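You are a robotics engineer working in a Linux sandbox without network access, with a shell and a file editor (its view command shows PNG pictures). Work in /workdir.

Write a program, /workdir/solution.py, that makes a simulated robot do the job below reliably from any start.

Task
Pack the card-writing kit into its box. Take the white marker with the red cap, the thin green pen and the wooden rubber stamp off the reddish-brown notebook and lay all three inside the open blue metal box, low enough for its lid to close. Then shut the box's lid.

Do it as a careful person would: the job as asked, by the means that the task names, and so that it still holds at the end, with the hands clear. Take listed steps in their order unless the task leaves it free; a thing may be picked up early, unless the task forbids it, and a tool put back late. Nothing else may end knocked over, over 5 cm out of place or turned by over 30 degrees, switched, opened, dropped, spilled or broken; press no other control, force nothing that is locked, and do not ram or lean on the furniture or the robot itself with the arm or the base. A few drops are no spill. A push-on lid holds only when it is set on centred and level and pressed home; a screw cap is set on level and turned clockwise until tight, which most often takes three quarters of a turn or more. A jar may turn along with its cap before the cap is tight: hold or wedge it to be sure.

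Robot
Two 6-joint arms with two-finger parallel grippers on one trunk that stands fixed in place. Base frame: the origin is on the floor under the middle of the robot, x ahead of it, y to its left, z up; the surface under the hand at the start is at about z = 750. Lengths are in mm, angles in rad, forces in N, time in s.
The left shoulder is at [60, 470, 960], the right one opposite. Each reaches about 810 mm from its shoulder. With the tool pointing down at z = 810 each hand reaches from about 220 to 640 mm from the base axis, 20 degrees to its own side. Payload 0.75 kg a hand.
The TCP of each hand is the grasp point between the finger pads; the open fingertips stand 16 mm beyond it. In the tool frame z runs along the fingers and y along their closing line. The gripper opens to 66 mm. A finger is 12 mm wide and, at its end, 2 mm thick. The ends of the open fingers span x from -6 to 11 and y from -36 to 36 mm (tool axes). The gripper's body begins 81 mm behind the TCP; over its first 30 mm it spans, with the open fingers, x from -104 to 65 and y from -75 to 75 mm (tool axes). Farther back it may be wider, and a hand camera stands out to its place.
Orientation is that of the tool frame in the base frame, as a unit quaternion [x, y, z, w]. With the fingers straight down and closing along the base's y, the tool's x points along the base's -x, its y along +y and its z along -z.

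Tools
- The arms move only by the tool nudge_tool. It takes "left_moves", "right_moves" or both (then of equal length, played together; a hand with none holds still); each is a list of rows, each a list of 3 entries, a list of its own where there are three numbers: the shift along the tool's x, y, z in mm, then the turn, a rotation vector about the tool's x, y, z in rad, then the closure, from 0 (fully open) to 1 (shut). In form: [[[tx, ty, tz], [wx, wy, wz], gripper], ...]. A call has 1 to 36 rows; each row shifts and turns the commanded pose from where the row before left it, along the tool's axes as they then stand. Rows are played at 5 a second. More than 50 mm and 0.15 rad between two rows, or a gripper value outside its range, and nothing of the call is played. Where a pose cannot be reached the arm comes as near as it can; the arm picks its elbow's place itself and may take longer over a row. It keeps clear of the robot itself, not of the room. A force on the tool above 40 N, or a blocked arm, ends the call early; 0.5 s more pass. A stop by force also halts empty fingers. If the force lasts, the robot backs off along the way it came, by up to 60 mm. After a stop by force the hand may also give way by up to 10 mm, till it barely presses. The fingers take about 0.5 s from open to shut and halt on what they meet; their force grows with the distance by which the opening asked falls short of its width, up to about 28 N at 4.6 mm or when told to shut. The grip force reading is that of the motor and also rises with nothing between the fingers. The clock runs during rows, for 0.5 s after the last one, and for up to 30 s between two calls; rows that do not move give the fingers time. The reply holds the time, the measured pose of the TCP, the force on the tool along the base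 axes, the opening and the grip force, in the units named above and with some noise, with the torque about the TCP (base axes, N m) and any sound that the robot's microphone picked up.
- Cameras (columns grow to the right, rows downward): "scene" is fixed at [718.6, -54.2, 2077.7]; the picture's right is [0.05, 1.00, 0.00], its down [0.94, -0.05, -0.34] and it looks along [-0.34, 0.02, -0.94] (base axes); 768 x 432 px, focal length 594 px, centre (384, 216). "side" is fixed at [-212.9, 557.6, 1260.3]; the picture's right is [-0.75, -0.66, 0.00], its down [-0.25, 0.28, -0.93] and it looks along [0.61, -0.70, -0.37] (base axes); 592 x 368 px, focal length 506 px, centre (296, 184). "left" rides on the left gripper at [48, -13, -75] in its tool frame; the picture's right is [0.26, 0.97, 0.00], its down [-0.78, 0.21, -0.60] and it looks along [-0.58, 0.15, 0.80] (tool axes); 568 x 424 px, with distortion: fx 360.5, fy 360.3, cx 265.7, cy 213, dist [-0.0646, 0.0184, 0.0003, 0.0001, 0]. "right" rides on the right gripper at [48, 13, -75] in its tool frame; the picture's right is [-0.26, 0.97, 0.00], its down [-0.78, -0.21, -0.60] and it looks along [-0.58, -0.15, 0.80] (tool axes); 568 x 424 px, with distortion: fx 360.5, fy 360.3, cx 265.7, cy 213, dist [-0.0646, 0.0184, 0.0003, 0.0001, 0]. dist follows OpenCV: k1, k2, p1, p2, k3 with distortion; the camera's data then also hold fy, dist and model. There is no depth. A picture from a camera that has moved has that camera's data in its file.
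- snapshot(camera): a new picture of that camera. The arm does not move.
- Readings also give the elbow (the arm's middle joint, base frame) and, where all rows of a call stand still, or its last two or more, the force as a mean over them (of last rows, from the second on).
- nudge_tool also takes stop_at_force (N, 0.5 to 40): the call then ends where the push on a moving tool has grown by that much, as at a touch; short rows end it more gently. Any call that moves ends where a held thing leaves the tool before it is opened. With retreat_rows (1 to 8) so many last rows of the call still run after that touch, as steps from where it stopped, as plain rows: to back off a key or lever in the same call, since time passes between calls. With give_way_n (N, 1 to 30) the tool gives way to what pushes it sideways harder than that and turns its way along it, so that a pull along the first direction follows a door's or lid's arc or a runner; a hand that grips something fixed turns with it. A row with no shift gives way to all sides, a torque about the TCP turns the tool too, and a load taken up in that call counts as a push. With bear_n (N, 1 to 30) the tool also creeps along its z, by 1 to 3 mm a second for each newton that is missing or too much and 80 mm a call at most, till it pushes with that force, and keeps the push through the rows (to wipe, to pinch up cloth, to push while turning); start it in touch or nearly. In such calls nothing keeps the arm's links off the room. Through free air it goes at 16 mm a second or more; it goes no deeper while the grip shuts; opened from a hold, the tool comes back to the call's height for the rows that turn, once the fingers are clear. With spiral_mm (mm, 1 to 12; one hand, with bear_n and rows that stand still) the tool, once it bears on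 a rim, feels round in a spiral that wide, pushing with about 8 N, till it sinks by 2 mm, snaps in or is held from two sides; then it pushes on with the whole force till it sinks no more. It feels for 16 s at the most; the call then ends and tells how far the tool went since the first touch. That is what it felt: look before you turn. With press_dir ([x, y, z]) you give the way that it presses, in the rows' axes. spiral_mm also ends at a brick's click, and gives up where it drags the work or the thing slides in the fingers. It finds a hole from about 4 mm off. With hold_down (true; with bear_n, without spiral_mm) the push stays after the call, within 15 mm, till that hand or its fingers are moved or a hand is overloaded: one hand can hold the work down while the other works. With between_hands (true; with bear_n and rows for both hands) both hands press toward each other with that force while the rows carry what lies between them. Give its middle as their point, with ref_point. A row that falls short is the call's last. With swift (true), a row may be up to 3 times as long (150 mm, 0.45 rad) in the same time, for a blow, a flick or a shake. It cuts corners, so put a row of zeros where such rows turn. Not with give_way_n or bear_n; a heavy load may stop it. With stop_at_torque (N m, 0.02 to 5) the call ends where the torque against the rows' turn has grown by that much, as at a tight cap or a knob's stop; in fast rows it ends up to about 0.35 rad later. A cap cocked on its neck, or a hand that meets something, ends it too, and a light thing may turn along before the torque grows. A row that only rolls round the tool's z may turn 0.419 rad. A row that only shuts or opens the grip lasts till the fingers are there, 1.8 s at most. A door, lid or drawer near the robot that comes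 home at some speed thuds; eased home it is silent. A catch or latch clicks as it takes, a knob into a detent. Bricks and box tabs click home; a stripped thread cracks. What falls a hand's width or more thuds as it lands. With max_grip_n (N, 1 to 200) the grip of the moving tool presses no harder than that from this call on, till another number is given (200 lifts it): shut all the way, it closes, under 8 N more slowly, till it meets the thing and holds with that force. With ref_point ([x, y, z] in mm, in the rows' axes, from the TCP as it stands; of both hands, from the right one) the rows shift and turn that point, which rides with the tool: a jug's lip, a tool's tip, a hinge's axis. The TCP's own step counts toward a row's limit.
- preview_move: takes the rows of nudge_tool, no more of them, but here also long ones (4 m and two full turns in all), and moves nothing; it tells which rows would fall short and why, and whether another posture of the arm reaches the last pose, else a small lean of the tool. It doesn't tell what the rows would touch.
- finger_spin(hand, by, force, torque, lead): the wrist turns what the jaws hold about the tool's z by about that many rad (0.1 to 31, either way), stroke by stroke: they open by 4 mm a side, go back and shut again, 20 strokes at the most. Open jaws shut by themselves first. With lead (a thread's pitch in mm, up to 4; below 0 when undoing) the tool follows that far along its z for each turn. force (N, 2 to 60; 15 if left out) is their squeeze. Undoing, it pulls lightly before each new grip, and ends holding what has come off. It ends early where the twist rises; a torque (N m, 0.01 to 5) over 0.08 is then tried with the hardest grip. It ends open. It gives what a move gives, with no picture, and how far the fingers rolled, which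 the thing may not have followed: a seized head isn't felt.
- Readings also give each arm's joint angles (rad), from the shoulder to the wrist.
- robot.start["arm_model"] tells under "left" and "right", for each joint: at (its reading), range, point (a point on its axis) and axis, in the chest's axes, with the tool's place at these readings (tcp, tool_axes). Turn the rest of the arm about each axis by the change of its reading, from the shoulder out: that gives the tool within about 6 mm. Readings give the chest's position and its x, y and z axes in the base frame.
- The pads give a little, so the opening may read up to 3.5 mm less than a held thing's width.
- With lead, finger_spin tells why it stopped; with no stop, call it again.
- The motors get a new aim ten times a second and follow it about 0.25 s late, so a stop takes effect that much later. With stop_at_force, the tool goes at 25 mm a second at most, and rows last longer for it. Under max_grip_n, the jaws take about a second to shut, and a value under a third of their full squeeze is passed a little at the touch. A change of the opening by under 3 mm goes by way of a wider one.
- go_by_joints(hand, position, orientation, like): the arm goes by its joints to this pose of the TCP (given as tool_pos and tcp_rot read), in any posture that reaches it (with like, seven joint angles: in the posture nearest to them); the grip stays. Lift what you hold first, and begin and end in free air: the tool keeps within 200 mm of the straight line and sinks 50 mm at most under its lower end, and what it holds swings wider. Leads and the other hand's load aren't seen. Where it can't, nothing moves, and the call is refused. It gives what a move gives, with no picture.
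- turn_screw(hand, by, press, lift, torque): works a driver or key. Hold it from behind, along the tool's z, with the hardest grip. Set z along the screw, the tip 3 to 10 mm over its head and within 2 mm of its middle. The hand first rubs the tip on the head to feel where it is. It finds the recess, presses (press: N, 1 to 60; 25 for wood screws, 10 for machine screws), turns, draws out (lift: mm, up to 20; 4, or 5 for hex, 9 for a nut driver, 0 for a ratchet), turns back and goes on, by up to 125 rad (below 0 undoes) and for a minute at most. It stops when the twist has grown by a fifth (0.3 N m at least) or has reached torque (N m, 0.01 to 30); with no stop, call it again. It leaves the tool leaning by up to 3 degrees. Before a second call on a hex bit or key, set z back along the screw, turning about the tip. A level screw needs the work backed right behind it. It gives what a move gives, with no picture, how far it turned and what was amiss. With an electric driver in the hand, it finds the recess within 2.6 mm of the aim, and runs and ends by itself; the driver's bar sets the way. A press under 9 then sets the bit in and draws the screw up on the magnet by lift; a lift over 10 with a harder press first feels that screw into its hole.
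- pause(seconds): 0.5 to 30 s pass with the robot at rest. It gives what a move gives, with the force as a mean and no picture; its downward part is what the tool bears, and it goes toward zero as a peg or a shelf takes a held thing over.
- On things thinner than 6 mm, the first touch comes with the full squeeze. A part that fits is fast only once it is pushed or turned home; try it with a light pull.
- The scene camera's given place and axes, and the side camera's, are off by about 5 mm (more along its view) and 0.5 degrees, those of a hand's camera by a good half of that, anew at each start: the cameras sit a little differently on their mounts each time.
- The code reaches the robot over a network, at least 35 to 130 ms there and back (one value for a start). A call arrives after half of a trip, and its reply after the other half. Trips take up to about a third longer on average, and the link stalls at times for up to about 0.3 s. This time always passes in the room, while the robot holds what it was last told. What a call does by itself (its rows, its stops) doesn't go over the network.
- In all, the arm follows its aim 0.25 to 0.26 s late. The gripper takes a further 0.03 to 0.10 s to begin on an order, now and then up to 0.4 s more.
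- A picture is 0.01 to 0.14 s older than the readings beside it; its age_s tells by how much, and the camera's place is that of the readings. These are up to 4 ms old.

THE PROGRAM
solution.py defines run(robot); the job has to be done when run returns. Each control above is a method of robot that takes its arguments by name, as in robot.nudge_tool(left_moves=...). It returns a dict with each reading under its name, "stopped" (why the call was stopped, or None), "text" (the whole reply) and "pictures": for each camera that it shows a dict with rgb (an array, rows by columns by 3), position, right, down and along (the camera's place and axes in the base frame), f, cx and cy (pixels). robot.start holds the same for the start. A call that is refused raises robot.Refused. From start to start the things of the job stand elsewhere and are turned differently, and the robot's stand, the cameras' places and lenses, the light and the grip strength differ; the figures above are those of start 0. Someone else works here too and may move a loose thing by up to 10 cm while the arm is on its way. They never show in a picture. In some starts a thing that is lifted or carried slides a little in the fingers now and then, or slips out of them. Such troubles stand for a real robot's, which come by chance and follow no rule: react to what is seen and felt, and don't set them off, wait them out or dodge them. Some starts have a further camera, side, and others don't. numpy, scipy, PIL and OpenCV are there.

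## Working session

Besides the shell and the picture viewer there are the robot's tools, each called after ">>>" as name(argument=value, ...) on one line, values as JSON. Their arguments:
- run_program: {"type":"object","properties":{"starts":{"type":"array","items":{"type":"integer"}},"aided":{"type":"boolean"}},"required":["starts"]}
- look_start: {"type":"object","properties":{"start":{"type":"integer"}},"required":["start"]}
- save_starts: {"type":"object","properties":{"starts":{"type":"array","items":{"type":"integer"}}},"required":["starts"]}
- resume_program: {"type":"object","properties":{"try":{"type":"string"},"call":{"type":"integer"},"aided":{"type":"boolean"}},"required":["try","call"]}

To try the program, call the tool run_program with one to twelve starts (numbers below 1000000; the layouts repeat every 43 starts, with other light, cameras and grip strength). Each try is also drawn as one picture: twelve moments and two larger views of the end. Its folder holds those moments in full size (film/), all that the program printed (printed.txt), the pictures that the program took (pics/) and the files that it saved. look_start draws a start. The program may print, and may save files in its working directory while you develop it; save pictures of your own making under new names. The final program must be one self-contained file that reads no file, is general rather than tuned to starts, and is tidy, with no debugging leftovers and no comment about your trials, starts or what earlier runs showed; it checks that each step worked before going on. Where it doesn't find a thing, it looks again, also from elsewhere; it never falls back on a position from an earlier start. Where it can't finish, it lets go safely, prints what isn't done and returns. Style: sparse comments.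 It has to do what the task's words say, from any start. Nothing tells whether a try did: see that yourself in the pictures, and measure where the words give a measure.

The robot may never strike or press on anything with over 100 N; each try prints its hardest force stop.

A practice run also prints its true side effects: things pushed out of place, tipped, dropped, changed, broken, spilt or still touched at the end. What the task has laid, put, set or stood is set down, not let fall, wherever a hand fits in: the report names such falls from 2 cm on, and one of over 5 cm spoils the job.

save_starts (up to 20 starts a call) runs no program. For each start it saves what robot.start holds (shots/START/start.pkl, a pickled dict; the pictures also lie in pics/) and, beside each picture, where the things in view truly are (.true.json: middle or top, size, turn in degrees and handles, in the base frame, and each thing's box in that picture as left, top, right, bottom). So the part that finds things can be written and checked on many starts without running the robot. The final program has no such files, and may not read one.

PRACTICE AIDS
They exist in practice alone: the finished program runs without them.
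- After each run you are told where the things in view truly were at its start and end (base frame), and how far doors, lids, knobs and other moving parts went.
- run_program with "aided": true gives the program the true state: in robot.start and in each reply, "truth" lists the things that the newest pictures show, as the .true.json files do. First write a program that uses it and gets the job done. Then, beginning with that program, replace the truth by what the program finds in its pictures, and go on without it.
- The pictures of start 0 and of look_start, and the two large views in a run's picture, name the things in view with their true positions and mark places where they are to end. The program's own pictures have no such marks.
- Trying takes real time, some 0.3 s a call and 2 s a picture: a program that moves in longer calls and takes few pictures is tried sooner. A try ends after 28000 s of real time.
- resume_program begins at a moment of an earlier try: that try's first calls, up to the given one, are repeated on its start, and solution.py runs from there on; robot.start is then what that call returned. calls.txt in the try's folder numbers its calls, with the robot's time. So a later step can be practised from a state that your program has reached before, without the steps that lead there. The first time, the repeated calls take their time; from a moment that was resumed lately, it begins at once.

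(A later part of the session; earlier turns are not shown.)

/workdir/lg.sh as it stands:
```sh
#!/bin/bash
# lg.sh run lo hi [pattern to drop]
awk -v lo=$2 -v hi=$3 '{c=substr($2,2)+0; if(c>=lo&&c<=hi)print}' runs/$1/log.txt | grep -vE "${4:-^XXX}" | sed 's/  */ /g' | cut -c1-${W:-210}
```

>>> run_program(starts=[178,129,155,114,115,116,117,118,119,120,121,122])

```text
start 178: the program ran to its end; ended at 610 s after 296 calls; force stops 0; side effects: cash box was pushed out of place; picture: runs/016_start178/film.png
truly, at the start (base frame, mm): marker pen middle [420.0, 140.0, 773.0], turned -90.0 degrees; cash box middle [439.0, -54.0, 776.0], turned 4.0 degrees; rubber stamp middle [290.0, 140.0, 803.0], turned -90.0 degrees; pen middle [360.0, 140.0, 769.0], turned -90.0 degrees; cash box lid middle [430.0, 76.0, 884.0], turned to 105.0 degrees (shut 0.0, open 105.0); notebook middle [350.0, 140.0, 757.0], turned -90.0 degrees; prayer mat case middle [605.0, 289.0, 954.0], turned 21.0 degrees; lemon tart box middle [603.0, 196.0, 887.0], turned 5.0 degrees; white flower sprig middle [663.0, 183.0, 899.0], turned -82.0 degrees; white flower sprig middle [650.0, 238.0, 892.0], turned -81.0 degrees; leaf sprig middle [661.0, 234.0, 918.0], turned -81.0 degrees; leaf sprig middle [682.0, 174.0, 894.0], turned -81.0 degrees; large brocade gift tub middle [280.0, -320.0, 767.0], turned -90.0 degrees; white flower sprig middle [697.0, 179.0, 901.0], turned -81.0 degrees; shrink film middle [676.0, 238.0, 903.0]; packed hamper lid middle [668.0, 340.0, 976.0], turned to 109.5 degrees (shut 0.0, open 110.0)
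truly, at the end (base frame, mm): marker pen middle [439.0, -51.0, 773.0], turned -156.0 degrees; cash box middle [450.0, -4.0, 789.0], turned 26.0 degrees; rubber stamp middle [505.0, 33.0, 789.0], turned -155.0 degrees; pen middle [443.0, 8.0, 770.0], turned -158.0 degrees; cash box lid middle [447.0, -9.0, 839.0], turned to 0.1 degrees (shut 0.0, open 105.0); large brocade gift tub middle [280.0, -320.0, 767.0], turned -90.0 degrees; small brocade gift tub middle [400.0, -320.0, 768.0], turned -90.0 degrees; brown hamper middle [350.0, 520.0, 812.0], turned -90.0 degrees; notebook middle [346.0, 148.0, 757.0], turned -87.0 degrees; prayer mat case middle [592.0, 253.0, 960.0], turned 25.0 degrees; lining cloth middle [340.0, -520.0, 756.0]; lemon tart box middle [597.0, 165.0, 890.0], turned 9.0 degrees; packed hamper lid middle [653.0, 309.0, 979.0], turned to 102.7 degrees (shut 0.0, open 110.0); heat gun switch middle [572.0, -367.0, 804.0], slid to 0.0 (shut 0.0, open 21.0)
truly, parts that move: cash box lid turns from 0 (shut) to 105 (open) degrees: 105 at the start, -0 to 105 on the way, 0.1 at the end; packed hamper lid turns from 0 (shut) to 110 (open) degrees: 109.5 at the start, 102.7 to 109.5 on the way, 102.7 at the end; heat gun switch slides from 0 (shut) to 21 (open) mm: 0 at the start, 0 to 0 on the way, 0 at the end; brown hamper lid turns from 0 (shut) to 110 (open) degrees: 110 at the start, 110 to 110 on the way, 110 at the end
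Trying again: the left arm stopped: stopped in row 18 (left hand): the held thing left the tool; the commanded pose is now the measured one.
Trying again: the lid has not come down.
Trying again: the lid does not lie on the rim.
Trying again: the lid does not lie on the rim.
Trying again: the lid does not lie on the rim.
Trying again: the lid does not lie on the rim.
Trying again: the lid does not lie on the rim.
Not done: the lid is not shut.
sim 610 s, real 1541 s, cpu 129 s, 296 calls

start 129: the program ran to its end; ended at 450 s after 200 calls; force stops 0; side effects: none; picture: runs/016_start129/film.png
truly, at the start (base frame, mm): marker pen middle [420.0, 90.0, 773.0], turned -90.0 degrees; cash box middle [427.0, -108.0, 776.0], turned -1.0 degrees; rubber stamp middle [290.0, 90.0, 803.0], turned -90.0 degrees; pen middle [360.0, 90.0, 769.0], turned -90.0 degrees; cash box lid middle [429.0, 22.0, 884.0], turned to 105.0 degrees (shut 0.0, open 105.0); notebook middle [350.0, 90.0, 757.0], turned -90.0 degrees; prayer mat case middle [605.0, 239.0, 954.0], turned 21.0 degrees; lemon tart box middle [603.0, 146.0, 887.0], turned 5.0 degrees; white flower sprig middle [663.0, 133.0, 899.0], turned -82.0 degrees; large brocade gift tub middle [280.0, -370.0, 767.0], turned -90.0 degrees; white flower sprig middle [650.0, 189.0, 892.0], turned -81.0 degrees; leaf sprig middle [661.0, 184.0, 918.0], turned -81.0 degrees; small brocade gift tub middle [400.0, -370.0, 768.0], turned -90.0 degrees; leaf sprig middle [682.0, 124.0, 894.0], turned -81.0 degrees; white flower sprig middle [697.0, 130.0, 901.0], turned -81.0 degrees; shrink film middle [676.0, 189.0, 903.0]
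truly, at the end (base frame, mm): marker pen middle [411.0, -146.0, 764.0], turned -3.0 degrees; cash box middle [416.0, -110.0, 776.0], turned -2.0 degrees; rubber stamp middle [370.0, -88.0, 770.0], turned -91.0 degrees; pen middle [445.0, -124.0, 758.0], turned -2.0 degrees; cash box lid middle [416.0, -112.0, 826.0], turned to -0.0 degrees (shut 0.0, open 105.0); large brocade gift tub middle [280.0, -370.0, 767.0], turned -90.0 degrees; brown hamper lid middle [350.0, 604.0, 971.0], turned to 110.0 degrees (shut 0.0, open 110.0); brown hamper middle [350.0, 470.0, 812.0], turned -90.0 degrees; small brocade gift tub middle [400.0, -370.0, 768.0], turned -90.0 degrees; notebook middle [350.0, 89.0, 757.0], turned -90.0 degrees; prayer mat case middle [605.0, 239.0, 954.0], turned 21.0 degrees; lining cloth middle [340.0, -570.0, 756.0]
truly, parts that move: cash box lid turns from 0 (shut) to 105 (open) degrees: 105 at the start, -0 to 105 on the way, -0 at the end; brown hamper lid turns from 0 (shut) to 110 (open) degrees: 110 at the start, 110 to 110 on the way, 110 at the end; heat gun switch slides from 0 (shut) to 21 (open) mm: 0 at the start, 0 to 0 on the way, 0 at the end; packed hamper lid turns from 0 (shut) to 110 (open) degrees: 109.5 at the start, 109.5 to 109.5 on the way, 109.5 at the end
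The kit is packed and the lid is shut.
sim 450 s, real 907 s, cpu 93 s, 200 calls

start 155: the program ran to its end; ended at 483 s after 232 calls; force stops 2, the hardest at 40 N; side effects: none; picture: runs/016_start155/film.png
truly, at the start (base frame, mm): marker pen middle [470.0, 140.0, 773.0], turned -90.0 degrees; cash box middle [377.0, -92.0, 776.0], turned -160.0 degrees; rubber stamp middle [340.0, 140.0, 803.0], turned -90.0 degrees; pen middle [410.0, 140.0, 769.0], turned -90.0 degrees; cash box lid middle [421.0, -215.0, 884.0], turned to 105.0 degrees (shut 0.0, open 105.0); notebook middle [400.0, 140.0, 757.0], turned -90.0 degrees; large brocade gift tub middle [330.0, -320.0, 767.0], turned -90.0 degrees; small brocade gift tub middle [450.0, -320.0, 768.0], turned -90.0 degrees; prayer mat case middle [655.0, 289.0, 954.0], turned 21.0 degrees; lemon tart box middle [653.0, 196.0, 887.0], turned 5.0 degrees
truly, at the end (base frame, mm): marker pen middle [390.0, -54.0, 764.0], turned 20.0 degrees; cash box middle [377.0, -92.0, 776.0], turned -160.0 degrees; rubber stamp middle [425.0, -104.0, 770.0], turned 108.0 degrees; pen middle [344.0, -97.0, 760.0], turned 19.0 degrees; cash box lid middle [376.0, -90.0, 826.0], turned to -0.0 degrees (shut 0.0, open 105.0); large brocade gift tub middle [330.0, -320.0, 767.0], turned -90.0 degrees; small brocade gift tub middle [450.0, -320.0, 768.0], turned -90.0 degrees; brown hamper middle [400.0, 520.0, 812.0], turned -90.0 degrees; notebook middle [400.0, 140.0, 757.0], turned -90.0 degrees; lining cloth middle [390.0, -520.0, 756.0]; prayer mat case middle [655.0, 289.0, 954.0], turned 21.0 degrees
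truly, parts that move: cash box lid turns from 0 (shut) to 105 (open) degrees: 105 at the start, -0 to 105 on the way, -0 at the end; packed hamper lid turns from 0 (shut) to 110 (open) degrees: 109.5 at the start, 109.5 to 109.5 on the way, 109.5 at the end; heat gun switch slides from 0 (shut) to 21 (open) mm: 0 at the start, 0 to 0 on the way, 0 at the end
Trying again: the marker is not where it was.
Trying again: the lid does not lie on the rim.
Trying again: the left arm stopped: stopped in row 4 (left hand): the force on the tool passed its limit at 40 N (the readings are from after the stop); the commanded pose is now the measured one.
Trying again: the left arm stopped: stopped in row 7 (left hand): the force on the tool passed its limit at 40 N (the readings are from after the stop); the commanded pose is now the measured one.
The kit is packed and the lid is shut.
sim 483 s, real 902 s, cpu 125 s, 232 calls

start 114: the program ran to its end; ended at 420 s after 189 calls; force stops 0; side effects: none; picture: runs/016_start114/film.png
truly, at the start (base frame, mm): marker pen middle [420.0, 90.0, 773.0], turned -90.0 degrees; cash box middle [322.0, -163.0, 776.0], turned -12.0 degrees; rubber stamp middle [290.0, 90.0, 803.0], turned -90.0 degrees; pen middle [360.0, 90.0, 769.0], turned -90.0 degrees; cash box lid middle [348.0, -36.0, 884.0], turned to 105.0 degrees (shut 0.0, open 105.0); notebook middle [350.0, 90.0, 757.0], turned -90.0 degrees; large brocade gift tub middle [280.0, -370.0, 767.0], turned -90.0 degrees; small brocade gift tub middle [400.0, -370.0, 768.0], turned -90.0 degrees; lemon tart box middle [603.0, 146.0, 887.0], turned 5.0 degrees; prayer mat case middle [605.0, 239.0, 954.0], turned 21.0 degrees; white flower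 sprig middle [663.0, 133.0, 899.0], turned -82.0 degrees; white flower sprig middle [650.0, 189.0, 892.0], turned -81.0 degrees; leaf sprig middle [661.0, 184.0, 918.0], turned -81.0 degrees; leaf sprig middle [682.0, 124.0, 894.0], turned -81.0 degrees; white flower sprig middle [697.0, 130.0, 901.0], turned -81.0 degrees; shrink film middle [676.0, 189.0, 903.0]
truly, at the end (base frame, mm): marker pen middle [312.0, -196.0, 762.0], turned -12.0 degrees; cash box middle [322.0, -163.0, 776.0], turned -12.0 degrees; rubber stamp middle [386.0, -160.0, 770.0], turned 169.0 degrees; pen middle [323.0, -153.0, 758.0], turned -12.0 degrees; cash box lid middle [322.0, -165.0, 826.0], turned to -0.0 degrees (shut 0.0, open 105.0); large brocade gift tub middle [280.0, -370.0, 767.0], turned -90.0 degrees; brown hamper middle [350.0, 470.0, 812.0], turned -90.0 degrees; brown hamper lid middle [350.0, 604.0, 971.0], turned to 110.0 degrees (shut 0.0, open 110.0); small brocade gift tub middle [400.0, -370.0, 768.0], turned -90.0 degrees; notebook middle [350.0, 90.0, 757.0], turned -90.0 degrees; prayer mat case middle [605.0, 239.0, 954.0], turned 21.0 degrees; lining cloth middle [340.0, -570.0, 756.0]; lemon tart box middle [603.0, 146.0, 887.0], turned 5.0 degrees
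truly, parts that move: cash box lid turns from 0 (shut) to 105 (open) degrees: 105 at the start, -0 to 105 on the way, -0 at the end; brown hamper lid turns from 0 (shut) to 110 (open) degrees: 110 at the start, 110 to 110 on the way, 110 at the end; packed hamper lid turns from 0 (shut) to 110 (open) degrees: 109.5 at the start, 109.5 to 109.5 on the way, 109.5 at the end
The kit is packed and the lid is shut.
sim 420 s, real 878 s, cpu 105 s, 189 calls

start 115: the program ran to its end; ended at 367 s after 179 calls; force stops 0; side effects: none; picture: runs/016_start115/film.png
truly, at the start (base frame, mm): marker pen middle [420.0, 140.0, 773.0], turned -90.0 degrees; cash box middle [331.0, -99.0, 776.0], turned 84.0 degrees; rubber stamp middle [290.0, 140.0, 803.0], turned -90.0 degrees; pen middle [360.0, 140.0, 769.0], turned -90.0 degrees; cash box lid middle [202.0, -86.0, 884.0], turned to 105.0 degrees (shut 0.0, open 105.0); large brocade gift tub middle [280.0, -320.0, 767.0], turned -90.0 degrees; notebook middle [350.0, 140.0, 757.0], turned -90.0 degrees; small brocade gift tub middle [400.0, -320.0, 768.0], turned -90.0 degrees; prayer mat case middle [605.0, 289.0, 954.0], turned 21.0 degrees; lemon tart box middle [603.0, 196.0, 887.0], turned 5.0 degrees; white flower sprig middle [663.0, 183.0, 899.0], turned -82.0 degrees; heat gun switch middle [572.0, -367.0, 804.0], slid to 0.0 (shut 0.0, open 21.0); white flower sprig middle [650.0, 238.0, 892.0], turned -81.0 degrees; heat gun middle [643.0, -342.0, 782.0], turned 10.0 degrees; leaf sprig middle [661.0, 234.0, 918.0], turned -81.0 degrees; leaf sprig middle [682.0, 174.0, 894.0], turned -81.0 degrees
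truly, at the end (base frame, mm): marker pen middle [368.0, -68.0, 762.0], turned -95.0 degrees; cash box middle [331.0, -99.0, 776.0], turned 84.0 degrees; rubber stamp middle [298.0, -50.0, 770.0], turned 144.0 degrees; pen middle [327.0, -138.0, 758.0], turned 103.0 degrees; cash box lid middle [333.0, -99.0, 826.0], turned to -0.0 degrees (shut 0.0, open 105.0); large brocade gift tub middle [280.0, -320.0, 767.0], turned -90.0 degrees; small brocade gift tub middle [400.0, -320.0, 768.0], turned -90.0 degrees; brown hamper middle [350.0, 520.0, 812.0], turned -90.0 degrees; notebook middle [350.0, 140.0, 757.0], turned -90.0 degrees; brown hamper lid middle [350.0, 654.0, 971.0], turned to 110.0 degrees (shut 0.0, open 110.0); lining cloth middle [340.0, -520.0, 756.0]; prayer mat case middle [605.0, 289.0, 954.0], turned 21.0 degrees; lemon tart box middle [603.0, 196.0, 887.0], turned 5.0 degrees
truly, parts that move: cash box lid turns from 0 (shut) to 105 (open) degrees: 105 at the start, -0 to 105 on the way, -0 at the end; heat gun switch slides from 0 (shut) to 21 (open) mm: 0 at the start, 0 to 0 on the way, 0 at the end; brown hamper lid turns from 0 (shut) to 110 (open) degrees: 110 at the start, 110 to 110 on the way, 110 at the end; packed hamper lid turns from 0 (shut) to 110 (open) degrees: 109.5 at the start, 109.5 to 109.5 on the way, 109.5 at the end
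The kit is packed and the lid is shut.
sim 367 s, real 772 s, cpu 83 s, 179 calls

start 116: the program ran to its end; ended at 375 s after 180 calls; force stops 0; side effects: none; picture: runs/016_start116/film.png
truly, at the start (base frame, mm): marker pen middle [420.0, 140.0, 773.0], turned -90.0 degrees; cash box middle [326.0, -118.0, 776.0], turned 75.0 degrees; rubber stamp middle [290.0, 140.0, 803.0], turned -90.0 degrees; pen middle [360.0, 140.0, 769.0], turned -90.0 degrees; cash box lid middle [201.0, -84.0, 884.0], turned to 105.0 degrees (shut 0.0, open 105.0); lining cloth middle [340.0, -520.0, 756.0]; heat gun plug middle [540.0, -718.0, 900.0], turned 180.0 degrees; notebook middle [350.0, 140.0, 757.0], turned -90.0 degrees; heat gun switch middle [572.0, -367.0, 804.0], slid to 0.0 (shut 0.0, open 21.0); small brocade gift tub middle [400.0, -320.0, 768.0], turned -90.0 degrees; large brocade gift tub middle [280.0, -320.0, 767.0], turned -90.0 degrees; heat gun middle [643.0, -342.0, 782.0], turned 10.0 degrees; heat gun cord middle [594.0, -589.0, 757.0]; lemon tart box middle [603.0, 196.0, 887.0], turned 5.0 degrees; prayer mat case middle [605.0, 289.0, 954.0], turned 21.0 degrees; white flower sprig middle [663.0, 183.0, 899.0], turned -82.0 degrees
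truly, at the end (base frame, mm): marker pen middle [346.0, -167.0, 764.0], turned 75.0 degrees; cash box middle [326.0, -118.0, 776.0], turned 75.0 degrees; rubber stamp middle [289.0, -160.0, 770.0], turned -16.0 degrees; pen middle [343.0, -90.0, 759.0], turned 75.0 degrees; cash box lid middle [328.0, -118.0, 826.0], turned to -0.0 degrees (shut 0.0, open 105.0); large brocade gift tub middle [280.0, -320.0, 767.0], turned -90.0 degrees; small brocade gift tub middle [400.0, -320.0, 768.0], turned -90.0 degrees; brown hamper middle [350.0, 520.0, 812.0], turned -90.0 degrees; notebook middle [350.0, 140.0, 757.0], turned -90.0 degrees; brown hamper lid middle [350.0, 654.0, 971.0], turned to 110.0 degrees (shut 0.0, open 110.0); lining cloth middle [340.0, -520.0, 756.0]; prayer mat case middle [605.0, 289.0, 954.0], turned 21.0 degrees
truly, parts that move: cash box lid turns from 0 (shut) to 105 (open) degrees: 105 at the start, -0 to 105 on the way, -0 at the end; heat gun switch slides from 0 (shut) to 21 (open) mm: 0 at the start, 0 to 0 on the way, 0 at the end; brown hamper lid turns from 0 (shut) to 110 (open) degrees: 110 at the start, 110 to 110 on the way, 110 at the end
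The kit is packed and the lid is shut.
sim 375 s, real 781 s, cpu 95 s, 180 calls

start 117: the program ran to its end; ended at 365 s after 186 calls; force stops 0; side effects: none; picture: runs/016_start117/film.png
truly, at the start (base frame, mm): marker pen middle [420.0, 90.0, 773.0], turned -90.0 degrees; cash box middle [340.0, -178.0, 776.0], turned 80.0 degrees; rubber stamp middle [290.0, 90.0, 803.0], turned -90.0 degrees; pen middle [360.0, 90.0, 769.0], turned -90.0 degrees; cash box lid middle [212.0, -155.0, 884.0], turned to 105.0 degrees (shut 0.0, open 105.0); notebook middle [350.0, 90.0, 757.0], turned -90.0 degrees; lemon tart box middle [603.0, 146.0, 887.0], turned 5.0 degrees; prayer mat case middle [605.0, 239.0, 954.0], turned 21.0 degrees; white flower sprig middle [663.0, 133.0, 899.0], turned -82.0 degrees; large brocade gift tub middle [280.0, -370.0, 767.0], turned -90.0 degrees; white flower sprig middle [650.0, 189.0, 892.0], turned -81.0 degrees; small brocade gift tub middle [400.0, -370.0, 768.0], turned -90.0 degrees; leaf sprig middle [661.0, 184.0, 918.0], turned -81.0 degrees; leaf sprig middle [682.0, 124.0, 894.0], turned -81.0 degrees; white flower sprig middle [697.0, 130.0, 901.0], turned -81.0 degrees
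truly, at the end (base frame, mm): marker pen middle [370.0, -189.0, 764.0], turned 80.0 degrees; cash box middle [340.0, -178.0, 776.0], turned 80.0 degrees; rubber stamp middle [327.0, -107.0, 770.0], turned 79.0 degrees; pen middle [316.0, -176.0, 759.0], turned -100.0 degrees; cash box lid middle [342.0, -178.0, 826.0], turned to -0.0 degrees (shut 0.0, open 105.0); large brocade gift tub middle [280.0, -370.0, 767.0], turned -90.0 degrees; brown hamper middle [350.0, 470.0, 812.0], turned -90.0 degrees; brown hamper lid middle [350.0, 604.0, 971.0], turned to 110.0 degrees (shut 0.0, open 110.0); small brocade gift tub middle [400.0, -370.0, 768.0], turned -90.0 degrees; notebook middle [350.0, 89.0, 757.0], turned -90.0 degrees; prayer mat case middle [605.0, 239.0, 954.0], turned 21.0 degrees; lining cloth middle [340.0, -570.0, 756.0]
truly, parts that move: cash box lid turns from 0 (shut) to 105 (open) degrees: 105 at the start, -0 to 105 on the way, -0 at the end; brown hamper lid turns from 0 (shut) to 110 (open) degrees: 110 at the start, 110 to 110 on the way, 110 at the end; heat gun switch slides from 0 (shut) to 21 (open) mm: 0 at the start, 0 to 0 on the way, 0 at the end; packed hamper lid turns from 0 (shut) to 110 (open) degrees: 109.5 at the start, 109.5 to 109.5 on the way, 109.5 at the end
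The kit is packed and the lid is shut.
sim 365 s, real 750 s, cpu 87 s, 186 calls

start 118: the program ran to its end; ended at 355 s after 172 calls; force stops 0; side effects: none; picture: runs/016_start118/film.png
truly, at the start (base frame, mm): marker pen middle [420.0, 190.0, 773.0], turned -90.0 degrees; cash box middle [424.0, -29.0, 776.0], turned -18.0 degrees; rubber stamp middle [290.0, 190.0, 803.0], turned -90.0 degrees; pen middle [360.0, 190.0, 769.0], turned -90.0 degrees; cash box lid middle [463.0, 95.0, 884.0], turned to 105.0 degrees (shut 0.0, open 105.0); prayer mat case middle [605.0, 339.0, 954.0], turned 21.0 degrees; lemon tart box middle [603.0, 246.0, 887.0], turned 5.0 degrees; notebook middle [350.0, 190.0, 757.0], turned -90.0 degrees; white flower sprig middle [663.0, 233.0, 899.0], turned -82.0 degrees; white flower sprig middle [650.0, 288.0, 892.0], turned -81.0 degrees; leaf sprig middle [661.0, 284.0, 918.0], turned -81.0 degrees; leaf sprig middle [682.0, 224.0, 894.0], turned -81.0 degrees; large brocade gift tub middle [280.0, -270.0, 767.0], turned -90.0 degrees; white flower sprig middle [697.0, 229.0, 901.0], turned -81.0 degrees; shrink film middle [676.0, 288.0, 903.0]; packed hamper lid middle [668.0, 390.0, 976.0], turned to 109.5 degrees (shut 0.0, open 110.0)
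truly, at the end (base frame, mm): marker pen middle [383.0, -48.0, 763.0], turned -25.0 degrees; cash box middle [424.0, -30.0, 776.0], turned -17.0 degrees; rubber stamp middle [489.0, -43.0, 770.0], turned 161.0 degrees; pen middle [424.0, -11.0, 758.0], turned -35.0 degrees; cash box lid middle [423.0, -32.0, 826.0], turned to -0.0 degrees (shut 0.0, open 105.0); large brocade gift tub middle [280.0, -270.0, 767.0], turned -90.0 degrees; small brocade gift tub middle [400.0, -270.0, 768.0], turned -90.0 degrees; notebook middle [350.0, 190.0, 757.0], turned -90.0 degrees; lining cloth middle [340.0, -470.0, 756.0]; prayer mat case middle [605.0, 339.0, 954.0], turned 21.0 degrees; brown hamper middle [350.0, 570.0, 812.0], turned -90.0 degrees; lemon tart box middle [603.0, 246.0, 887.0], turned 5.0 degrees; brown hamper lid middle [350.0, 704.0, 971.0], turned to 110.0 degrees (shut 0.0, open 110.0); heat gun switch middle [572.0, -317.0, 804.0], slid to 0.0 (shut 0.0, open 21.0)
truly, parts that move: cash box lid turns from 0 (shut) to 105 (open) degrees: 105 at the start, -0 to 105 on the way, -0 at the end; packed hamper lid turns from 0 (shut) to 110 (open) degrees: 109.5 at the start, 109.5 to 109.5 on the way, 109.5 at the end; brown hamper lid turns from 0 (shut) to 110 (open) degrees: 110 at the start, 110 to 110 on the way, 110 at the end; heat gun switch slides from 0 (shut) to 21 (open) mm: 0 at the start, 0 to 0 on the way, 0 at the end
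The kit is packed and the lid is shut.
sim 355 s, real 770 s, cpu 85 s, 172 calls

start 119: the program ran to its end; ended at 446 s after 204 calls; force stops 0; side effects: none; picture: runs/016_start119/film.png
truly, at the start (base frame, mm): marker pen middle [470.0, 140.0, 773.0], turned -90.0 degrees; cash box middle [362.0, -86.0, 776.0], turned -166.0 degrees; rubber stamp middle [340.0, 140.0, 803.0], turned -90.0 degrees; pen middle [410.0, 140.0, 769.0], turned -90.0 degrees; cash box lid middle [393.0, -212.0, 884.0], turned to 105.0 degrees (shut 0.0, open 105.0); notebook middle [400.0, 140.0, 757.0], turned -90.0 degrees; large brocade gift tub middle [330.0, -320.0, 767.0], turned -90.0 degrees; small brocade gift tub middle [450.0, -320.0, 768.0], turned -90.0 degrees; prayer mat case middle [655.0, 289.0, 954.0], turned 21.0 degrees; lemon tart box middle [653.0, 196.0, 887.0], turned 5.0 degrees
truly, at the end (base frame, mm): marker pen middle [323.0, -60.0, 764.0], turned 13.0 degrees; cash box middle [362.0, -86.0, 776.0], turned -166.0 degrees; rubber stamp middle [303.0, -137.0, 770.0], turned 105.0 degrees; pen middle [389.0, -71.0, 759.0], turned 9.0 degrees; cash box lid middle [362.0, -84.0, 826.0], turned to -0.0 degrees (shut 0.0, open 105.0); large brocade gift tub middle [330.0, -320.0, 767.0], turned -90.0 degrees; small brocade gift tub middle [450.0, -320.0, 768.0], turned -90.0 degrees; notebook middle [399.0, 140.0, 757.0], turned -90.0 degrees; brown hamper middle [400.0, 520.0, 812.0], turned -90.0 degrees; lining cloth middle [390.0, -520.0, 756.0]
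truly, parts that move: cash box lid turns from 0 (shut) to 105 (open) degrees: 105 at the start, -0 to 105 on the way, -0 at the end; packed hamper lid turns from 0 (shut) to 110 (open) degrees: 109.5 at the start, 109.5 to 109.5 on the way, 109.5 at the end; heat gun switch slides from 0 (shut) to 21 (open) mm: 0 at the start, 0 to 0 on the way, 0 at the end
Trying again: the marker is not where it was.
The kit is packed and the lid is shut.
sim 446 s, real 848 s, cpu 116 s, 204 calls

start 120: the program ran to its end; ended at 354 s after 182 calls; force stops 0; side effects: none; picture: runs/016_start120/film.png
truly, at the start (base frame, mm): marker pen middle [420.0, 140.0, 773.0], turned -90.0 degrees; cash box middle [357.0, -83.0, 776.0], turned -176.0 degrees; rubber stamp middle [290.0, 140.0, 803.0], turned -90.0 degrees; pen middle [360.0, 140.0, 769.0], turned -90.0 degrees; cash box lid middle [365.0, -213.0, 884.0], turned to 105.0 degrees (shut 0.0, open 105.0); notebook middle [350.0, 140.0, 757.0], turned -90.0 degrees; large brocade gift tub middle [280.0, -320.0, 767.0], turned -90.0 degrees; prayer mat case middle [605.0, 289.0, 954.0], turned 21.0 degrees; lemon tart box middle [603.0, 196.0, 887.0], turned 5.0 degrees; small brocade gift tub middle [400.0, -320.0, 768.0], turned -90.0 degrees; white flower sprig middle [663.0, 183.0, 899.0], turned -82.0 degrees
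truly, at the end (base frame, mm): marker pen middle [346.0, -54.0, 762.0], turned -176.0 degrees; cash box middle [357.0, -83.0, 776.0], turned -176.0 degrees; rubber stamp middle [398.0, -107.0, 770.0], turned 94.0 degrees; pen middle [323.0, -118.0, 760.0], turned -14.0 degrees; cash box lid middle [357.0, -81.0, 826.0], turned to -0.0 degrees (shut 0.0, open 105.0); large brocade gift tub middle [280.0, -320.0, 767.0], turned -90.0 degrees; small brocade gift tub middle [400.0, -320.0, 768.0], turned -90.0 degrees; brown hamper middle [350.0, 520.0, 812.0], turned -90.0 degrees; notebook middle [350.0, 140.0, 757.0], turned -90.0 degrees; prayer mat case middle [605.0, 289.0, 954.0], turned 21.0 degrees; lining cloth middle [340.0, -520.0, 756.0]; lemon tart box middle [603.0, 196.0, 887.0], turned 5.0 degrees; heat gun switch middle [572.0, -367.0, 804.0], slid to 0.0 (shut 0.0, open 21.0)
truly, parts that move: cash box lid turns from 0 (shut) to 105 (open) degrees: 105 at the start, -0 to 105 on the way, -0 at the end; heat gun switch slides from 0 (shut) to 21 (open) mm: 0 at the start, 0 to 0 on the way, 0 at the end; packed hamper lid turns from 0 (shut) to 110 (open) degrees: 109.5 at the start, 109.5 to 109.5 on the way, 109.5 at the end; brown hamper lid turns from 0 (shut) to 110 (open) degrees: 110 at the start, 110 to 110 on the way, 110 at the end
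The kit is packed and the lid is shut.
sim 354 s, real 747 s, cpu 90 s, 182 calls

start 121: the program ran to its end; ended at 389 s after 184 calls; force stops 0; side effects: none; picture: runs/016_start121/film.png
truly, at the start (base frame, mm): marker pen middle [420.0, 190.0, 773.0], turned -90.0 degrees; cash box middle [369.0, -64.0, 776.0], turned 67.0 degrees; rubber stamp middle [290.0, 190.0, 803.0], turned -90.0 degrees; pen middle [360.0, 190.0, 769.0], turned -90.0 degrees; cash box lid middle [249.0, -14.0, 884.0], turned to 105.0 degrees (shut 0.0, open 105.0); large brocade gift tub middle [280.0, -270.0, 767.0], turned -90.0 degrees; notebook middle [350.0, 190.0, 757.0], turned -90.0 degrees; small brocade gift tub middle [400.0, -270.0, 768.0], turned -90.0 degrees; lemon tart box middle [603.0, 246.0, 887.0], turned 5.0 degrees; prayer mat case middle [605.0, 339.0, 954.0], turned 21.0 degrees; white flower sprig middle [663.0, 233.0, 899.0], turned -82.0 degrees
truly, at the end (base frame, mm): marker pen middle [407.0, -57.0, 764.0], turned 67.0 degrees; cash box middle [369.0, -64.0, 776.0], turned 67.0 degrees; rubber stamp middle [377.0, -2.0, 770.0], turned -53.0 degrees; pen middle [364.0, -109.0, 760.0], turned -117.0 degrees; cash box lid middle [371.0, -65.0, 826.0], turned to -0.0 degrees (shut 0.0, open 105.0); large brocade gift tub middle [280.0, -270.0, 767.0], turned -90.0 degrees; small brocade gift tub middle [400.0, -270.0, 768.0], turned -90.0 degrees; notebook middle [350.0, 190.0, 757.0], turned -90.0 degrees; lining cloth middle [340.0, -470.0, 756.0]; brown hamper middle [350.0, 570.0, 812.0], turned -90.0 degrees; prayer mat case middle [605.0, 339.0, 954.0], turned 21.0 degrees; lemon tart box middle [603.0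, 246.0, 887.0], turned 5.0 degrees; brown hamper lid middle [350.0, 704.0, 971.0], turned to 110.0 degrees (shut 0.0, open 110.0); heat gun switch middle [572.0, -317.0, 804.0], slid to 0.0 (shut 0.0, open 21.0)
truly, parts that move: cash box lid turns from 0 (shut) to 105 (open) degrees: 105 at the start, -0 to 105 on the way, -0 at the end; brown hamper lid turns from 0 (shut) to 110 (open) degrees: 110 at the start, 110 to 110 on the way, 110 at the end; heat gun switch slides from 0 (shut) to 21 (open) mm: 0 at the start, 0 to 0 on the way, 0 at the end; packed hamper lid turns from 0 (shut) to 110 (open) degrees: 109.5 at the start, 109.5 to 109.5 on the way, 109.5 at the end
The kit is packed and the lid is shut.
sim 388 s, real 729 s, cpu 99 s, 184 calls

start 122: the program ran to its end; ended at 369 s after 181 calls; force stops 0; side effects: none; picture: runs/016_start122/film.png
truly, at the start (base frame, mm): marker pen middle [420.0, 140.0, 773.0], turned -90.0 degrees; cash box middle [392.0, -103.0, 776.0], turned 92.0 degrees; rubber stamp middle [290.0, 140.0, 803.0], turned -90.0 degrees; pen middle [360.0, 140.0, 769.0], turned -90.0 degrees; cash box lid middle [262.0, -107.0, 884.0], turned to 105.0 degrees (shut 0.0, open 105.0); notebook middle [350.0, 140.0, 757.0], turned -90.0 degrees; large brocade gift tub middle [280.0, -320.0, 767.0], turned -90.0 degrees; lemon tart box middle [603.0, 196.0, 887.0], turned 5.0 degrees; prayer mat case middle [605.0, 289.0, 954.0], turned 21.0 degrees; small brocade gift tub middle [400.0, -320.0, 768.0], turned -90.0 degrees; white flower sprig middle [663.0, 183.0, 899.0], turned -82.0 degrees; white flower sprig middle [650.0, 239.0, 892.0], turned -81.0 degrees; leaf sprig middle [661.0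, 234.0, 918.0], turned -81.0 degrees; leaf sprig middle [682.0, 174.0, 894.0], turned -81.0 degrees; white flower sprig middle [697.0, 180.0, 901.0], turned -81.0 degrees
truly, at the end (base frame, mm): marker pen middle [425.0, -103.0, 764.0], turned -89.0 degrees; cash box middle [392.0, -103.0, 776.0], turned 92.0 degrees; rubber stamp middle [368.0, -177.0, 770.0], turned 92.0 degrees; pen middle [372.0, -73.0, 759.0], turned -89.0 degrees; cash box lid middle [394.0, -103.0, 826.0], turned to -0.0 degrees (shut 0.0, open 105.0); large brocade gift tub middle [280.0, -320.0, 767.0], turned -90.0 degrees; small brocade gift tub middle [400.0, -320.0, 768.0], turned -90.0 degrees; notebook middle [350.0, 140.0, 757.0], turned -90.0 degrees; brown hamper middle [350.0, 520.0, 812.0], turned -90.0 degrees; lining cloth middle [340.0, -520.0, 756.0]; brown hamper lid middle [350.0, 654.0, 971.0], turned to 110.0 degrees (shut 0.0, open 110.0); prayer mat case middle [605.0, 289.0, 954.0], turned 21.0 degrees; lemon tart box middle [603.0, 196.0, 887.0], turned 5.0 degrees; heat gun switch middle [572.0, -367.0, 804.0], slid to 0.0 (shut 0.0, open 21.0)
truly, parts that move: cash box lid turns from 0 (shut) to 105 (open) degrees: 105 at the start, -0 to 105 on the way, -0 at the end; brown hamper lid turns from 0 (shut) to 110 (open) degrees: 110 at the start, 110 to 110 on the way, 110 at the end; heat gun switch slides from 0 (shut) to 21 (open) mm: 0 at the start, 0 to 0 on the way, 0 at the end; packed hamper lid turns from 0 (shut) to 110 (open) degrees: 109.5 at the start, 109.5 to 109.5 on the way, 109.5 at the end
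The kit is packed and the lid is shut.
sim 369 s, real 742 s, cpu 85 s, 181 calls
```

```bash
cd /workdir; c=$(grep "PLAN draw\|PLAN lid" runs/016_start178/log.txt | head -1 | awk '{print substr($2,2)}'); W=200 ./lg.sh 016_start178 $c $((c+32)) " step "; echo; c=$(grep "PLAN draw" runs/016_start129/log.txt | head -1 | awk '{print substr($2,2)}'); W=160 ./lg.sh 016_start129 $c $((c+9)) " step "
```

```text
402.6 c196 survey lid 105 b (436 -62 750) tilt0 yaw-176 0.97/1.00 | n (346 131 750) tilt0 yaw0 0.97/0.66 | m (410 -99 761) tilt0 yaw-176 0.97/1.00 | p (433 -48 757) tilt0 yaw-178 0.92/1.00 | s (506 -8
402.6 c196 PLAN draw right (342 -71 805) tilt0 yaw-86
409.7 c197 follow r (344 -69 879) tilt0 yaw-86 miss [ 1.4 1.9 3.3 0.1 -0. 0.3] w 0.0 F [-10.7, -17.0, -0.2]
409.7 c198 survey lid 105 b (436 -61 750) tilt0 yaw-176 0.95/0.87 | n (346 131 750) tilt0 yaw0 0.98/0.66 | m (410 -99 761) tilt0 yaw-176 0.97/0.80 | p (432 -49 757) tilt0 yaw-176 1.00/0.36 | s (505 -8
413.0 c199 follow r (341 -72 835) tilt0 yaw-86 miss [-1.5 -1. -0.3 0.1 -0. -0.2] w 0.0 F [2.9, 3.7, 4.9]
415.0 c200 follow r (343 -70 805) tilt0 yaw-86 miss [ 0.7 0.4 0. -0.2 0. 0.2] w 0.0 F [2.5, 5.2, 5.5]
422.3 c201 follow r (315 -72 877) tilt0 yaw-86 miss [ 2.2 0.6 2. 0.2 -0.3 -0.2] w 0.0 F [6.0, 10.2, -4.1]
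427.8 c202 follow r (214 -300 1066) tilt1 yaw55 miss [-0.6 0.1 -4. -0.2 0.6 0.1] w 65.9 F [6.9, 10.2, 4.0]
427.8 c203 survey lid 105 b (426 -64 750) tilt0 yaw-177 0.97/1.00 | n (346 131 750) tilt0 yaw0 0.97/0.65 | m (400 -101 761) tilt0 yaw-176 0.98/1.00 | p (424 -51 757) tilt0 yaw-180 0.91/1.00 | s (497 -
427.8 c203 PLAN lid left 8 (347 117 922) tilt20 yaw-164 (356 -48 940) tilt20 yaw-164
435.4 c204 follow l (349 117 982) tilt20 yaw-164 miss [2.4 0.3 5.1 0.1 0.1 0. ] w 0.0 F [-9.9, 9.5, -2.2]
435.4 c205 survey lid 105 b (426 -64 750) tilt0 yaw-177 0.97/1.00 | n (346 131 750) tilt0 yaw0 0.96/0.51 | m (400 -101 761) tilt0 yaw-176 0.98/1.00 | p (424 -51 757) tilt0 yaw-180 0.91/1.00 | s (497 -
438.1 c206 follow l (344 116 956) tilt20 yaw-164 miss [-2.2 -0.5 -0.5 -0.2 -0.2 -0.2] w 0.0 F [4.1, -1.9, 7.5]
440.2 c207 follow l (347 118 922) tilt20 yaw-164 miss [ 0.6 1.6 -0.1 0. -0. 0. ] w 0.0 F [2.1, -3.2, 7.3]
446.8 c208 follow l (359 -48 939) tilt19 yaw-163 miss [ 3.3 0.2 -0.8 0.6 -0.2 0.2] w 0.0 F [-19.6, 27.3, -6.2]
449.0 c209 follow l (354 -49 995) tilt20 yaw-164 miss [-1.8 -1.3 -0.3 -0.2 0.1 0. ] w 0.0 F [-19.6, 29.2, -10.7]
453.7 c210 follow l (214 301 1066) tilt1 yaw-55 miss [-1.4 1.4 -3.7 0.1 0.6 0.1] w 66.1 F [7.0, -9.8, 9.0]
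453.7 c211 survey lid 45 b (437 -45 750) tilt0 yaw-167 0.87/1.00 | n (346 131 750) tilt0 yaw0 0.96/0.90 | m (416 -88 761) tilt0 yaw-168 0.98/1.00 | p (433 -32 757) tilt0 yaw-170 0.00/0.00 | s (511 -59
453.7 c211 TROUBLE the lid has not come down
453.7 c212 survey lid 45 b (437 -45 750) tilt0 yaw-167 0.87/1.00 | n (346 131 750) tilt0 yaw0 0.95/0.90 | m (416 -88 761) tilt0 yaw-168 0.98/1.00 | p (433 -32 757) tilt0 yaw-170 0.00/0.00 | s (511 -59
453.7 c212 PLAN lid left 8 (355 -12 952) tilt20 yaw-167 (376 -106 843) tilt20 yaw-167
462.9 c213 follow l (355 -13 1014) tilt21 yaw-167 miss [-0.1 -1.2 6.7 -0.5 -0.5 -0.2] w 0.1 F [-11.8, 18.3, -6.1]
462.9 c214 survey lid 45 b (437 -45 750) tilt0 yaw-167 0.88/0.94 | n (347 131 750) tilt0 yaw1 0.97/0.53 | m (416 -88 761) tilt0 yaw-168 0.98/1.00 | p (433 -33 757) tilt0 yaw-170 0.00/0.00 | s (511 -60
465.6 c215 follow l (356 -12 987) tilt20 yaw-168 miss [ 0.9 -0.3 -0.1 0.2 -0.1 -0.3] w 0.1 F [2.7, -5.3, 6.5]
467.7 c216 follow l (355 -12 952) tilt20 yaw-167 miss [-0.3 0. -0.5 0.1 0.1 0.2] w 0.1 F [3.8, -3.6, 7.0]
473.5 c217 TEXT None ['heard: click']
473.5 c217 follow l (379 -106 849) tilt20 yaw-167 miss [ 3.1 -0.3 6.5 -0.2 -0.6 0.4] w 0.1 F [-13.2, 24.4, 3.3]
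476.0 c218 follow l (374 -106 895) tilt20 yaw-168 miss [-2.4 -0.1 -2.7 -0.1 0.6 -0.2] w 0.1 F [-8.2, 14.8, -6.8]
480.6 c219 follow l (216 300 1066) tilt0 yaw-55 miss [ 1.2 0.2 -4.1 0.4 0.2 0.1] w 66.0 F [7.9, -9.9, 5.6]
480.6 c220 survey lid 25 b (443 -19 750) tilt0 yaw-154 0.81/1.00 | n (342 139 750) tilt0 yaw4 0.97/0.89 | m (433 -65 761) tilt0 yaw-155 0.00/0.00 | p (436 -7 757) tilt0 yaw-157 0.00/0.00 | s (518 -15 
480.6 c220 PLAN press right (420 -101 844) tilt0 yaw26
485.4 c221 follow r (422 -101 907) tilt1 yaw26 miss [ 2.3 0. 3.4 -0.2 -0.6 -0.3] w 0.1 F [-15.4, -16.9, -1.5]
485.4 c222 survey lid 25 b (444 -20 750) tilt0 yaw-153 0.81/0.68 | n (342 139 750) tilt0 yaw4 0.97/0.89 | m (434 -66 761) tilt0 yaw-154 0.00/0.00 | p (437 -8 757) tilt0 yaw-156 0.00/0.00 | s (519 -16 
489.8 c223 follow r (418 -101 860) tilt1 yaw27 miss [-2. -0. 0.3 0.2 0.6 0.3] w 0.1 F [-0.7, -0.6, 4.8]

367.5 c167 survey lid 105 b (419 -116 750) tilt0 yaw180 0.97/1.00 | n (342 80 750) tilt0 yaw-180 0.94/0.60 | m (412 -153 761) tilt0 yaw-2 0.80/1.00 | p (446 -13
367.5 c167 PLAN draw right (326 -117 805) tilt0 yaw-90
374.8 c168 follow r (325 -114 879) tilt1 yaw-90 miss [-0.6 3.7 3.6 0.6 -0.2 0. ] w 0.0 F [-6.8, -8.8, 2.3]
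374.8 c169 survey lid 105 b (420 -116 750) tilt0 yaw180 0.98/0.94 | n (342 80 750) tilt0 yaw-180 0.94/0.60 | m (413 -153 761) tilt0 yaw-1 0.94/0.83 | p (446 -13
378.1 c170 follow r (325 -120 833) tilt1 yaw-90 miss [-0.7 -2.3 -2.1 -0.6 0.2 0.2] w 0.0 F [1.9, 3.8, 5.9]
380.1 c171 follow r (326 -117 807) tilt0 yaw-91 miss [ 0.1 0.4 1.5 0.3 0.1 -0.2] w 0.0 F [1.7, 3.0, 6.1]
387.0 c172 follow r (297 -118 875) tilt0 yaw-90 miss [ 1. -0.5 -0.7 -0.4 -0.1 0.3] w 0.0 F [-1.9, -0.5, -10.1]
392.6 c173 follow r (211 -300 1067) tilt1 yaw55 miss [-4.2 -0.1 -3.5 0.2 0.5 -0.2] w 65.8 F [7.7, 10.4, 5.3]
392.6 c174 survey lid 105 b (408 -117 750) tilt0 yaw179 0.97/1.00 | n (343 81 750) tilt0 yaw-180 0.93/0.57 | m (401 -155 761) tilt0 yaw-2 0.77/1.00 | p (437 -13
392.6 c174 PLAN lid left 8 (338 70 921) tilt20 yaw165 (333 -94 939) tilt20 yaw165
401.2 c175 follow l (336 69 982) tilt20 yaw165 miss [-1.4 -1.8 6.2 -0.3 -0.4 -0.2] w 0.2 F [-8.1, 13.0, -1.9]
401.2 c176 survey lid 105 b (408 -117 750) tilt0 yaw179 0.97/1.00 | n (344 81 750) tilt0 yaw-180 0.89/0.44 | m (401 -155 761) tilt0 yaw-1 0.76/1.00 | p (435 -13
```

```bash
cd /workdir && c=$(grep "PLAN lid" runs/016_start155/log.txt | head -1 | awk '{print substr($2,2)}'); W=170 ./lg.sh 016_start155 $c 240
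```

```text
358.0 c180 survey lid 105 b (376 -94 750) tilt0 yaw19 0.94/1.00 | n (401 136 750) tilt0 yaw180 0.99/1.00 | m (388 -57 761) tilt0 yaw20 0.88/1.00 | p (341 -101 757) tilt0 
358.0 c180 PLAN lid right 8 (503 -245 922) tilt20 yaw33 (448 -90 940) tilt20 yaw33
364.3 c181 follow r (503 -244 982) tilt21 yaw33 miss [-0.1 1.3 4.7 0.8 -0.2 0.2] w 0.1 F [-12.0, -5.1, -0.2]
364.3 c182 survey lid 105 b (376 -94 750) tilt0 yaw19 0.95/1.00 | n (401 136 750) tilt0 yaw180 0.99/1.00 | m (388 -57 761) tilt0 yaw20 0.88/1.00 | p (341 -101 757) tilt0 
366.8 c183 follow r (502 -246 954) tilt20 yaw33 miss [-1. -0.8 -2.6 -0.2 0.3 0.3] w 0.1 F [1.8, -0.6, 6.6]
368.8 c184 follow r (503 -245 925) tilt20 yaw33 miss [0.1 0.5 2.8 0.1 0.1 0. ] w 0.1 F [1.6, 0.4, 6.7]
375.8 c185 TEXT None ['heard: click']
375.8 c185 follow r (451 -89 939) tilt20 yaw32 miss [ 2.4 0.3 -0.7 -0.4 -0.7 -0.4] w 0.1 F [-12.3, -10.5, -0.5]
378.2 c186 follow r (449 -91 992) tilt20 yaw33 miss [ 0.8 -1.4 -3.2 -0.4 0.3 -0.1] w 0.1 F [0.0, 0.6, -8.5]
381.4 c187 follow r (214 -299 1067) tilt0 yaw55 miss [-1.5 0.9 -2.9 0.2 0.2 0.3] w 65.5 F [10.6, 8.2, 5.0]
381.4 c188 survey lid 0 b (376 -95 750) tilt0 yaw19 0.82/1.00 | n (401 136 750) tilt0 yaw180 0.99/1.00 | m (388 -58 761) tilt0 yaw20 0.00/0.00 | p (341 -102 757) tilt0 ya
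381.4 c188 PLAN press left (300 -54 844) tilt0 yaw49
389.9 c189 follow l (300 -55 906) tilt0 yaw49 miss [ 0.1 -1.3 2.8 -0.1 -0.1 -0.1] w 0.1 F [-9.0, 19.5, -1.5]
389.9 c190 survey lid 0 b (376 -96 750) tilt0 yaw19 0.86/0.83 | n (401 137 750) tilt0 yaw180 1.00/1.00 | m (388 -59 761) tilt0 yaw20 0.00/0.00 | p (341 -103 757) tilt0 ya
396.1 c191 follow l (301 -53 861) tilt0 yaw49 miss [ 0.8 0.5 1.4 -0.2 -0.4 0.1] w 0.1 F [7.3, -15.8, 4.7]
397.0 c192 step -3.0 [301.4 -53.7 859.7] F [6.5, -12.6, 4.0]
398.0 c193 step -3.0 [301.4 -53.5 857.9] F [-0.5, -0.4, 3.0]
399.0 c194 step -3.0 [301.9 -54.6 857.5] F [4.1, -9.2, 5.2]
400.0 c195 step 8.5 [300.7 -52.2 856.6] F [-10.6, 22.0, -3.1]
400.9 c196 step 2.0 [300.5 -51.5 856.7] F [-10.4, 22.7, -3.9]
401.9 c197 step 2.0 [300.7 -52. 859.9] F [-5.3, 10.3, -2.6]
404.3 c198 follow l (301 -53 915) tilt1 yaw50 miss [ 0.4 -0.9 -4.6 0.4 0.3 0.1] w 0.1 F [-11.0, 23.4, -5.0]
408.7 c199 follow l (216 300 1069) tilt0 yaw-55 miss [ 0.5 0.1 -1.5 -0.1 0.5 0. ] w 65.7 F [8.3, -9.9, 7.9]
408.7 c199 TROUBLE the lid does not lie on the rim
408.7 c200 survey lid 0 b (376 -95 750) tilt0 yaw19 0.83/1.00 | n (401 136 750) tilt0 yaw180 0.99/1.00 | m (388 -58 761) tilt0 yaw20 0.00/0.00 | p (341 -102 757) tilt0 ya
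408.7 c200 PLAN press left (300 -54 844) tilt0 yaw49
417.2 c201 follow l (299 -50 910) tilt1 yaw49 miss [-1. 3.1 6.4 0.6 -0.5 -0.3] w 0.0 F [-13.5, 26.8, -3.5]
417.2 c202 survey lid 0 b (376 -96 750) tilt0 yaw19 0.85/0.85 | n (401 137 750) tilt0 yaw180 0.99/1.00 | m (388 -59 761) tilt0 yaw20 0.00/0.00 | p (341 -103 757) tilt0 ya
423.0 c203 follow l (302 -56 859) tilt0 yaw50 miss [ 2.1 -2.9 -0.3 -0.4 -0.1 0.6] w 0.0 F [3.4, -7.3, 6.5]
424.0 c204 step -3.0 [302. -56.1 856.2] F [3.9, -6.9, 6.1]
425.0 c205 step -3.0 [302.3 -56.5 851.8] F [2.4, -7.2, 6.6]
425.9 c206 step -3.0 [302.1 -56. 849. ] F [4.8, -11.5, 9.3]
426.9 c207 step -3.0 [302.1 -56.1 849. ] F [-0.1, -2.0, 10.3]
427.9 c208 step -3.0 [302.1 -56.1 849. ] F [5.0, -9.6, 15.7]
428.9 c209 step 9.0 [301.7 -55.1 849.1] F [-11.2, 19.4, 0.1]
429.9 c210 step 2.0 [301.7 -55.1 849. ] F [-4.1, 7.0, 2.5]
430.8 c211 step 2.0 [301.9 -55.3 850.5] F [-7.4, 13.3, 0.0]
433.2 c212 follow l (302 -54 903) tilt1 yaw50 miss [-0.1 1.2 -7. 0.5 0.3 -0.2] w 0.0 F [-10.9, 24.0, -6.4]
434.4 c213 TEXT stopped in row 4 (left hand): the force on the tool passed its limit at 40 N (the readings are from after the stop); the commanded pose is now the measure
434.4 c213 TROUBLE the left arm stopped: stopped in row 4 (left hand): the force on the tool passed its limit at 40 N (the readings are from after the stop); the commande
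438.8 c214 follow l (215 299 1062) tilt0 yaw-55 miss [-0.1 -1.4 -7.8 0.1 0.2 -0.1] w 65.7 F [8.3, -10.5, 7.4]
438.8 c215 survey lid 0 b (376 -96 750) tilt0 yaw19 0.83/1.00 | n (401 136 750) tilt0 yaw180 0.99/1.00 | m (388 -58 761) tilt0 yaw20 0.00/0.00 | p (341 -102 757) tilt0 ya
438.8 c215 PLAN press left (297 -57 844) tilt0 yaw-131
446.3 c216 follow l (297 -60 915) tilt1 yaw-131 miss [-0.3 -3.1 11.4 -0.5 -0.5 -0. ] w 0.2 F [-1.7, 3.4, 2.1]
446.3 c217 survey lid 0 b (376 -96 750) tilt0 yaw19 0.85/0.84 | n (401 136 750) tilt0 yaw180 0.99/1.00 | m (388 -59 761) tilt0 yaw20 0.00/0.00 | p (341 -103 757) tilt0 ya
451.4 c218 TEXT stopped in row 7 (left hand): the force on the tool passed its limit at 40 N (the readings are from after the stop); the commanded pose is now the measure
451.4 c218 TROUBLE the left arm stopped: stopped in row 7 (left hand): the force on the tool passed its limit at 40 N (the readings are from after the stop); the commande
455.2 c219 follow l (213 302 1068) tilt1 yaw-55 miss [-2.1 1.5 -2.2 -0.5 0.5 -0.1] w 65.9 F [8.7, -9.6, 5.6]
455.2 c220 survey lid 0 b (376 -95 750) tilt0 yaw19 0.83/1.00 | n (401 136 750) tilt0 yaw180 0.99/1.00 | m (388 -58 761) tilt0 yaw20 0.00/0.00 | p (341 -102 757) tilt0 ya
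455.2 c220 PLAN press left (298 -58 844) tilt0 yaw-101
463.0 c221 follow l (303 -59 915) tilt1 yaw-101 miss [ 4.9 -0.9 11.9 -0.6 -1.1 -0. ] w 0.0 F [3.7, -5.5, 5.4]
463.0 c222 survey lid 0 b (376 -96 750) tilt0 yaw19 0.86/0.83 | n (401 136 750) tilt0 yaw180 1.00/1.00 | m (389 -59 761) tilt0 yaw20 0.00/0.00 | p (341 -103 757) tilt0 ya
469.6 c223 follow l (296 -58 853) tilt1 yaw-101 miss [-2.1 -0.2 -6.8 0.6 0.5 0.2] w 0.0 F [1.0, -0.5, 4.6]
470.6 c224 step -3.0 [295.7 -58.4 849.9] F [1.4, -1.6, 5.7]
471.5 c225 step -3.0 [295.8 -58.6 849. ] F [4.5, -8.0, 11.0]
472.5 c226 step -3.0 [295.8 -58.6 849. ] F [7.5, -14.3, 15.0]
473.5 c227 step 8.1 [295.8 -58.6 848.9] F [3.4, -8.0, 6.0]
474.5 c228 step 2.0 [295.8 -58.6 849. ] F [0.0, -0.1, 2.3]
475.4 c229 step 2.0 [295.4 -57.4 849. ] F [-2.2, 7.7, -1.1]
476.4 c230 step 2.0 [294.7 -56.4 850.2] F [-12.8, 29.4, -2.7]
478.8 c231 follow l (294 -54 900) tilt2 yaw-101 miss [-0.9 2.1 -9.9 0.9 0.4 -0.1] w 0.0 F [-8.4, 16.6, -4.5]
482.6 c232 follow l (218 303 1070) tilt1 yaw-55 miss [ 2.4 2.5 0.3 -0.6 -0.3 0.3] w 65.9 F [8.7, -8.9, 8.6]
```

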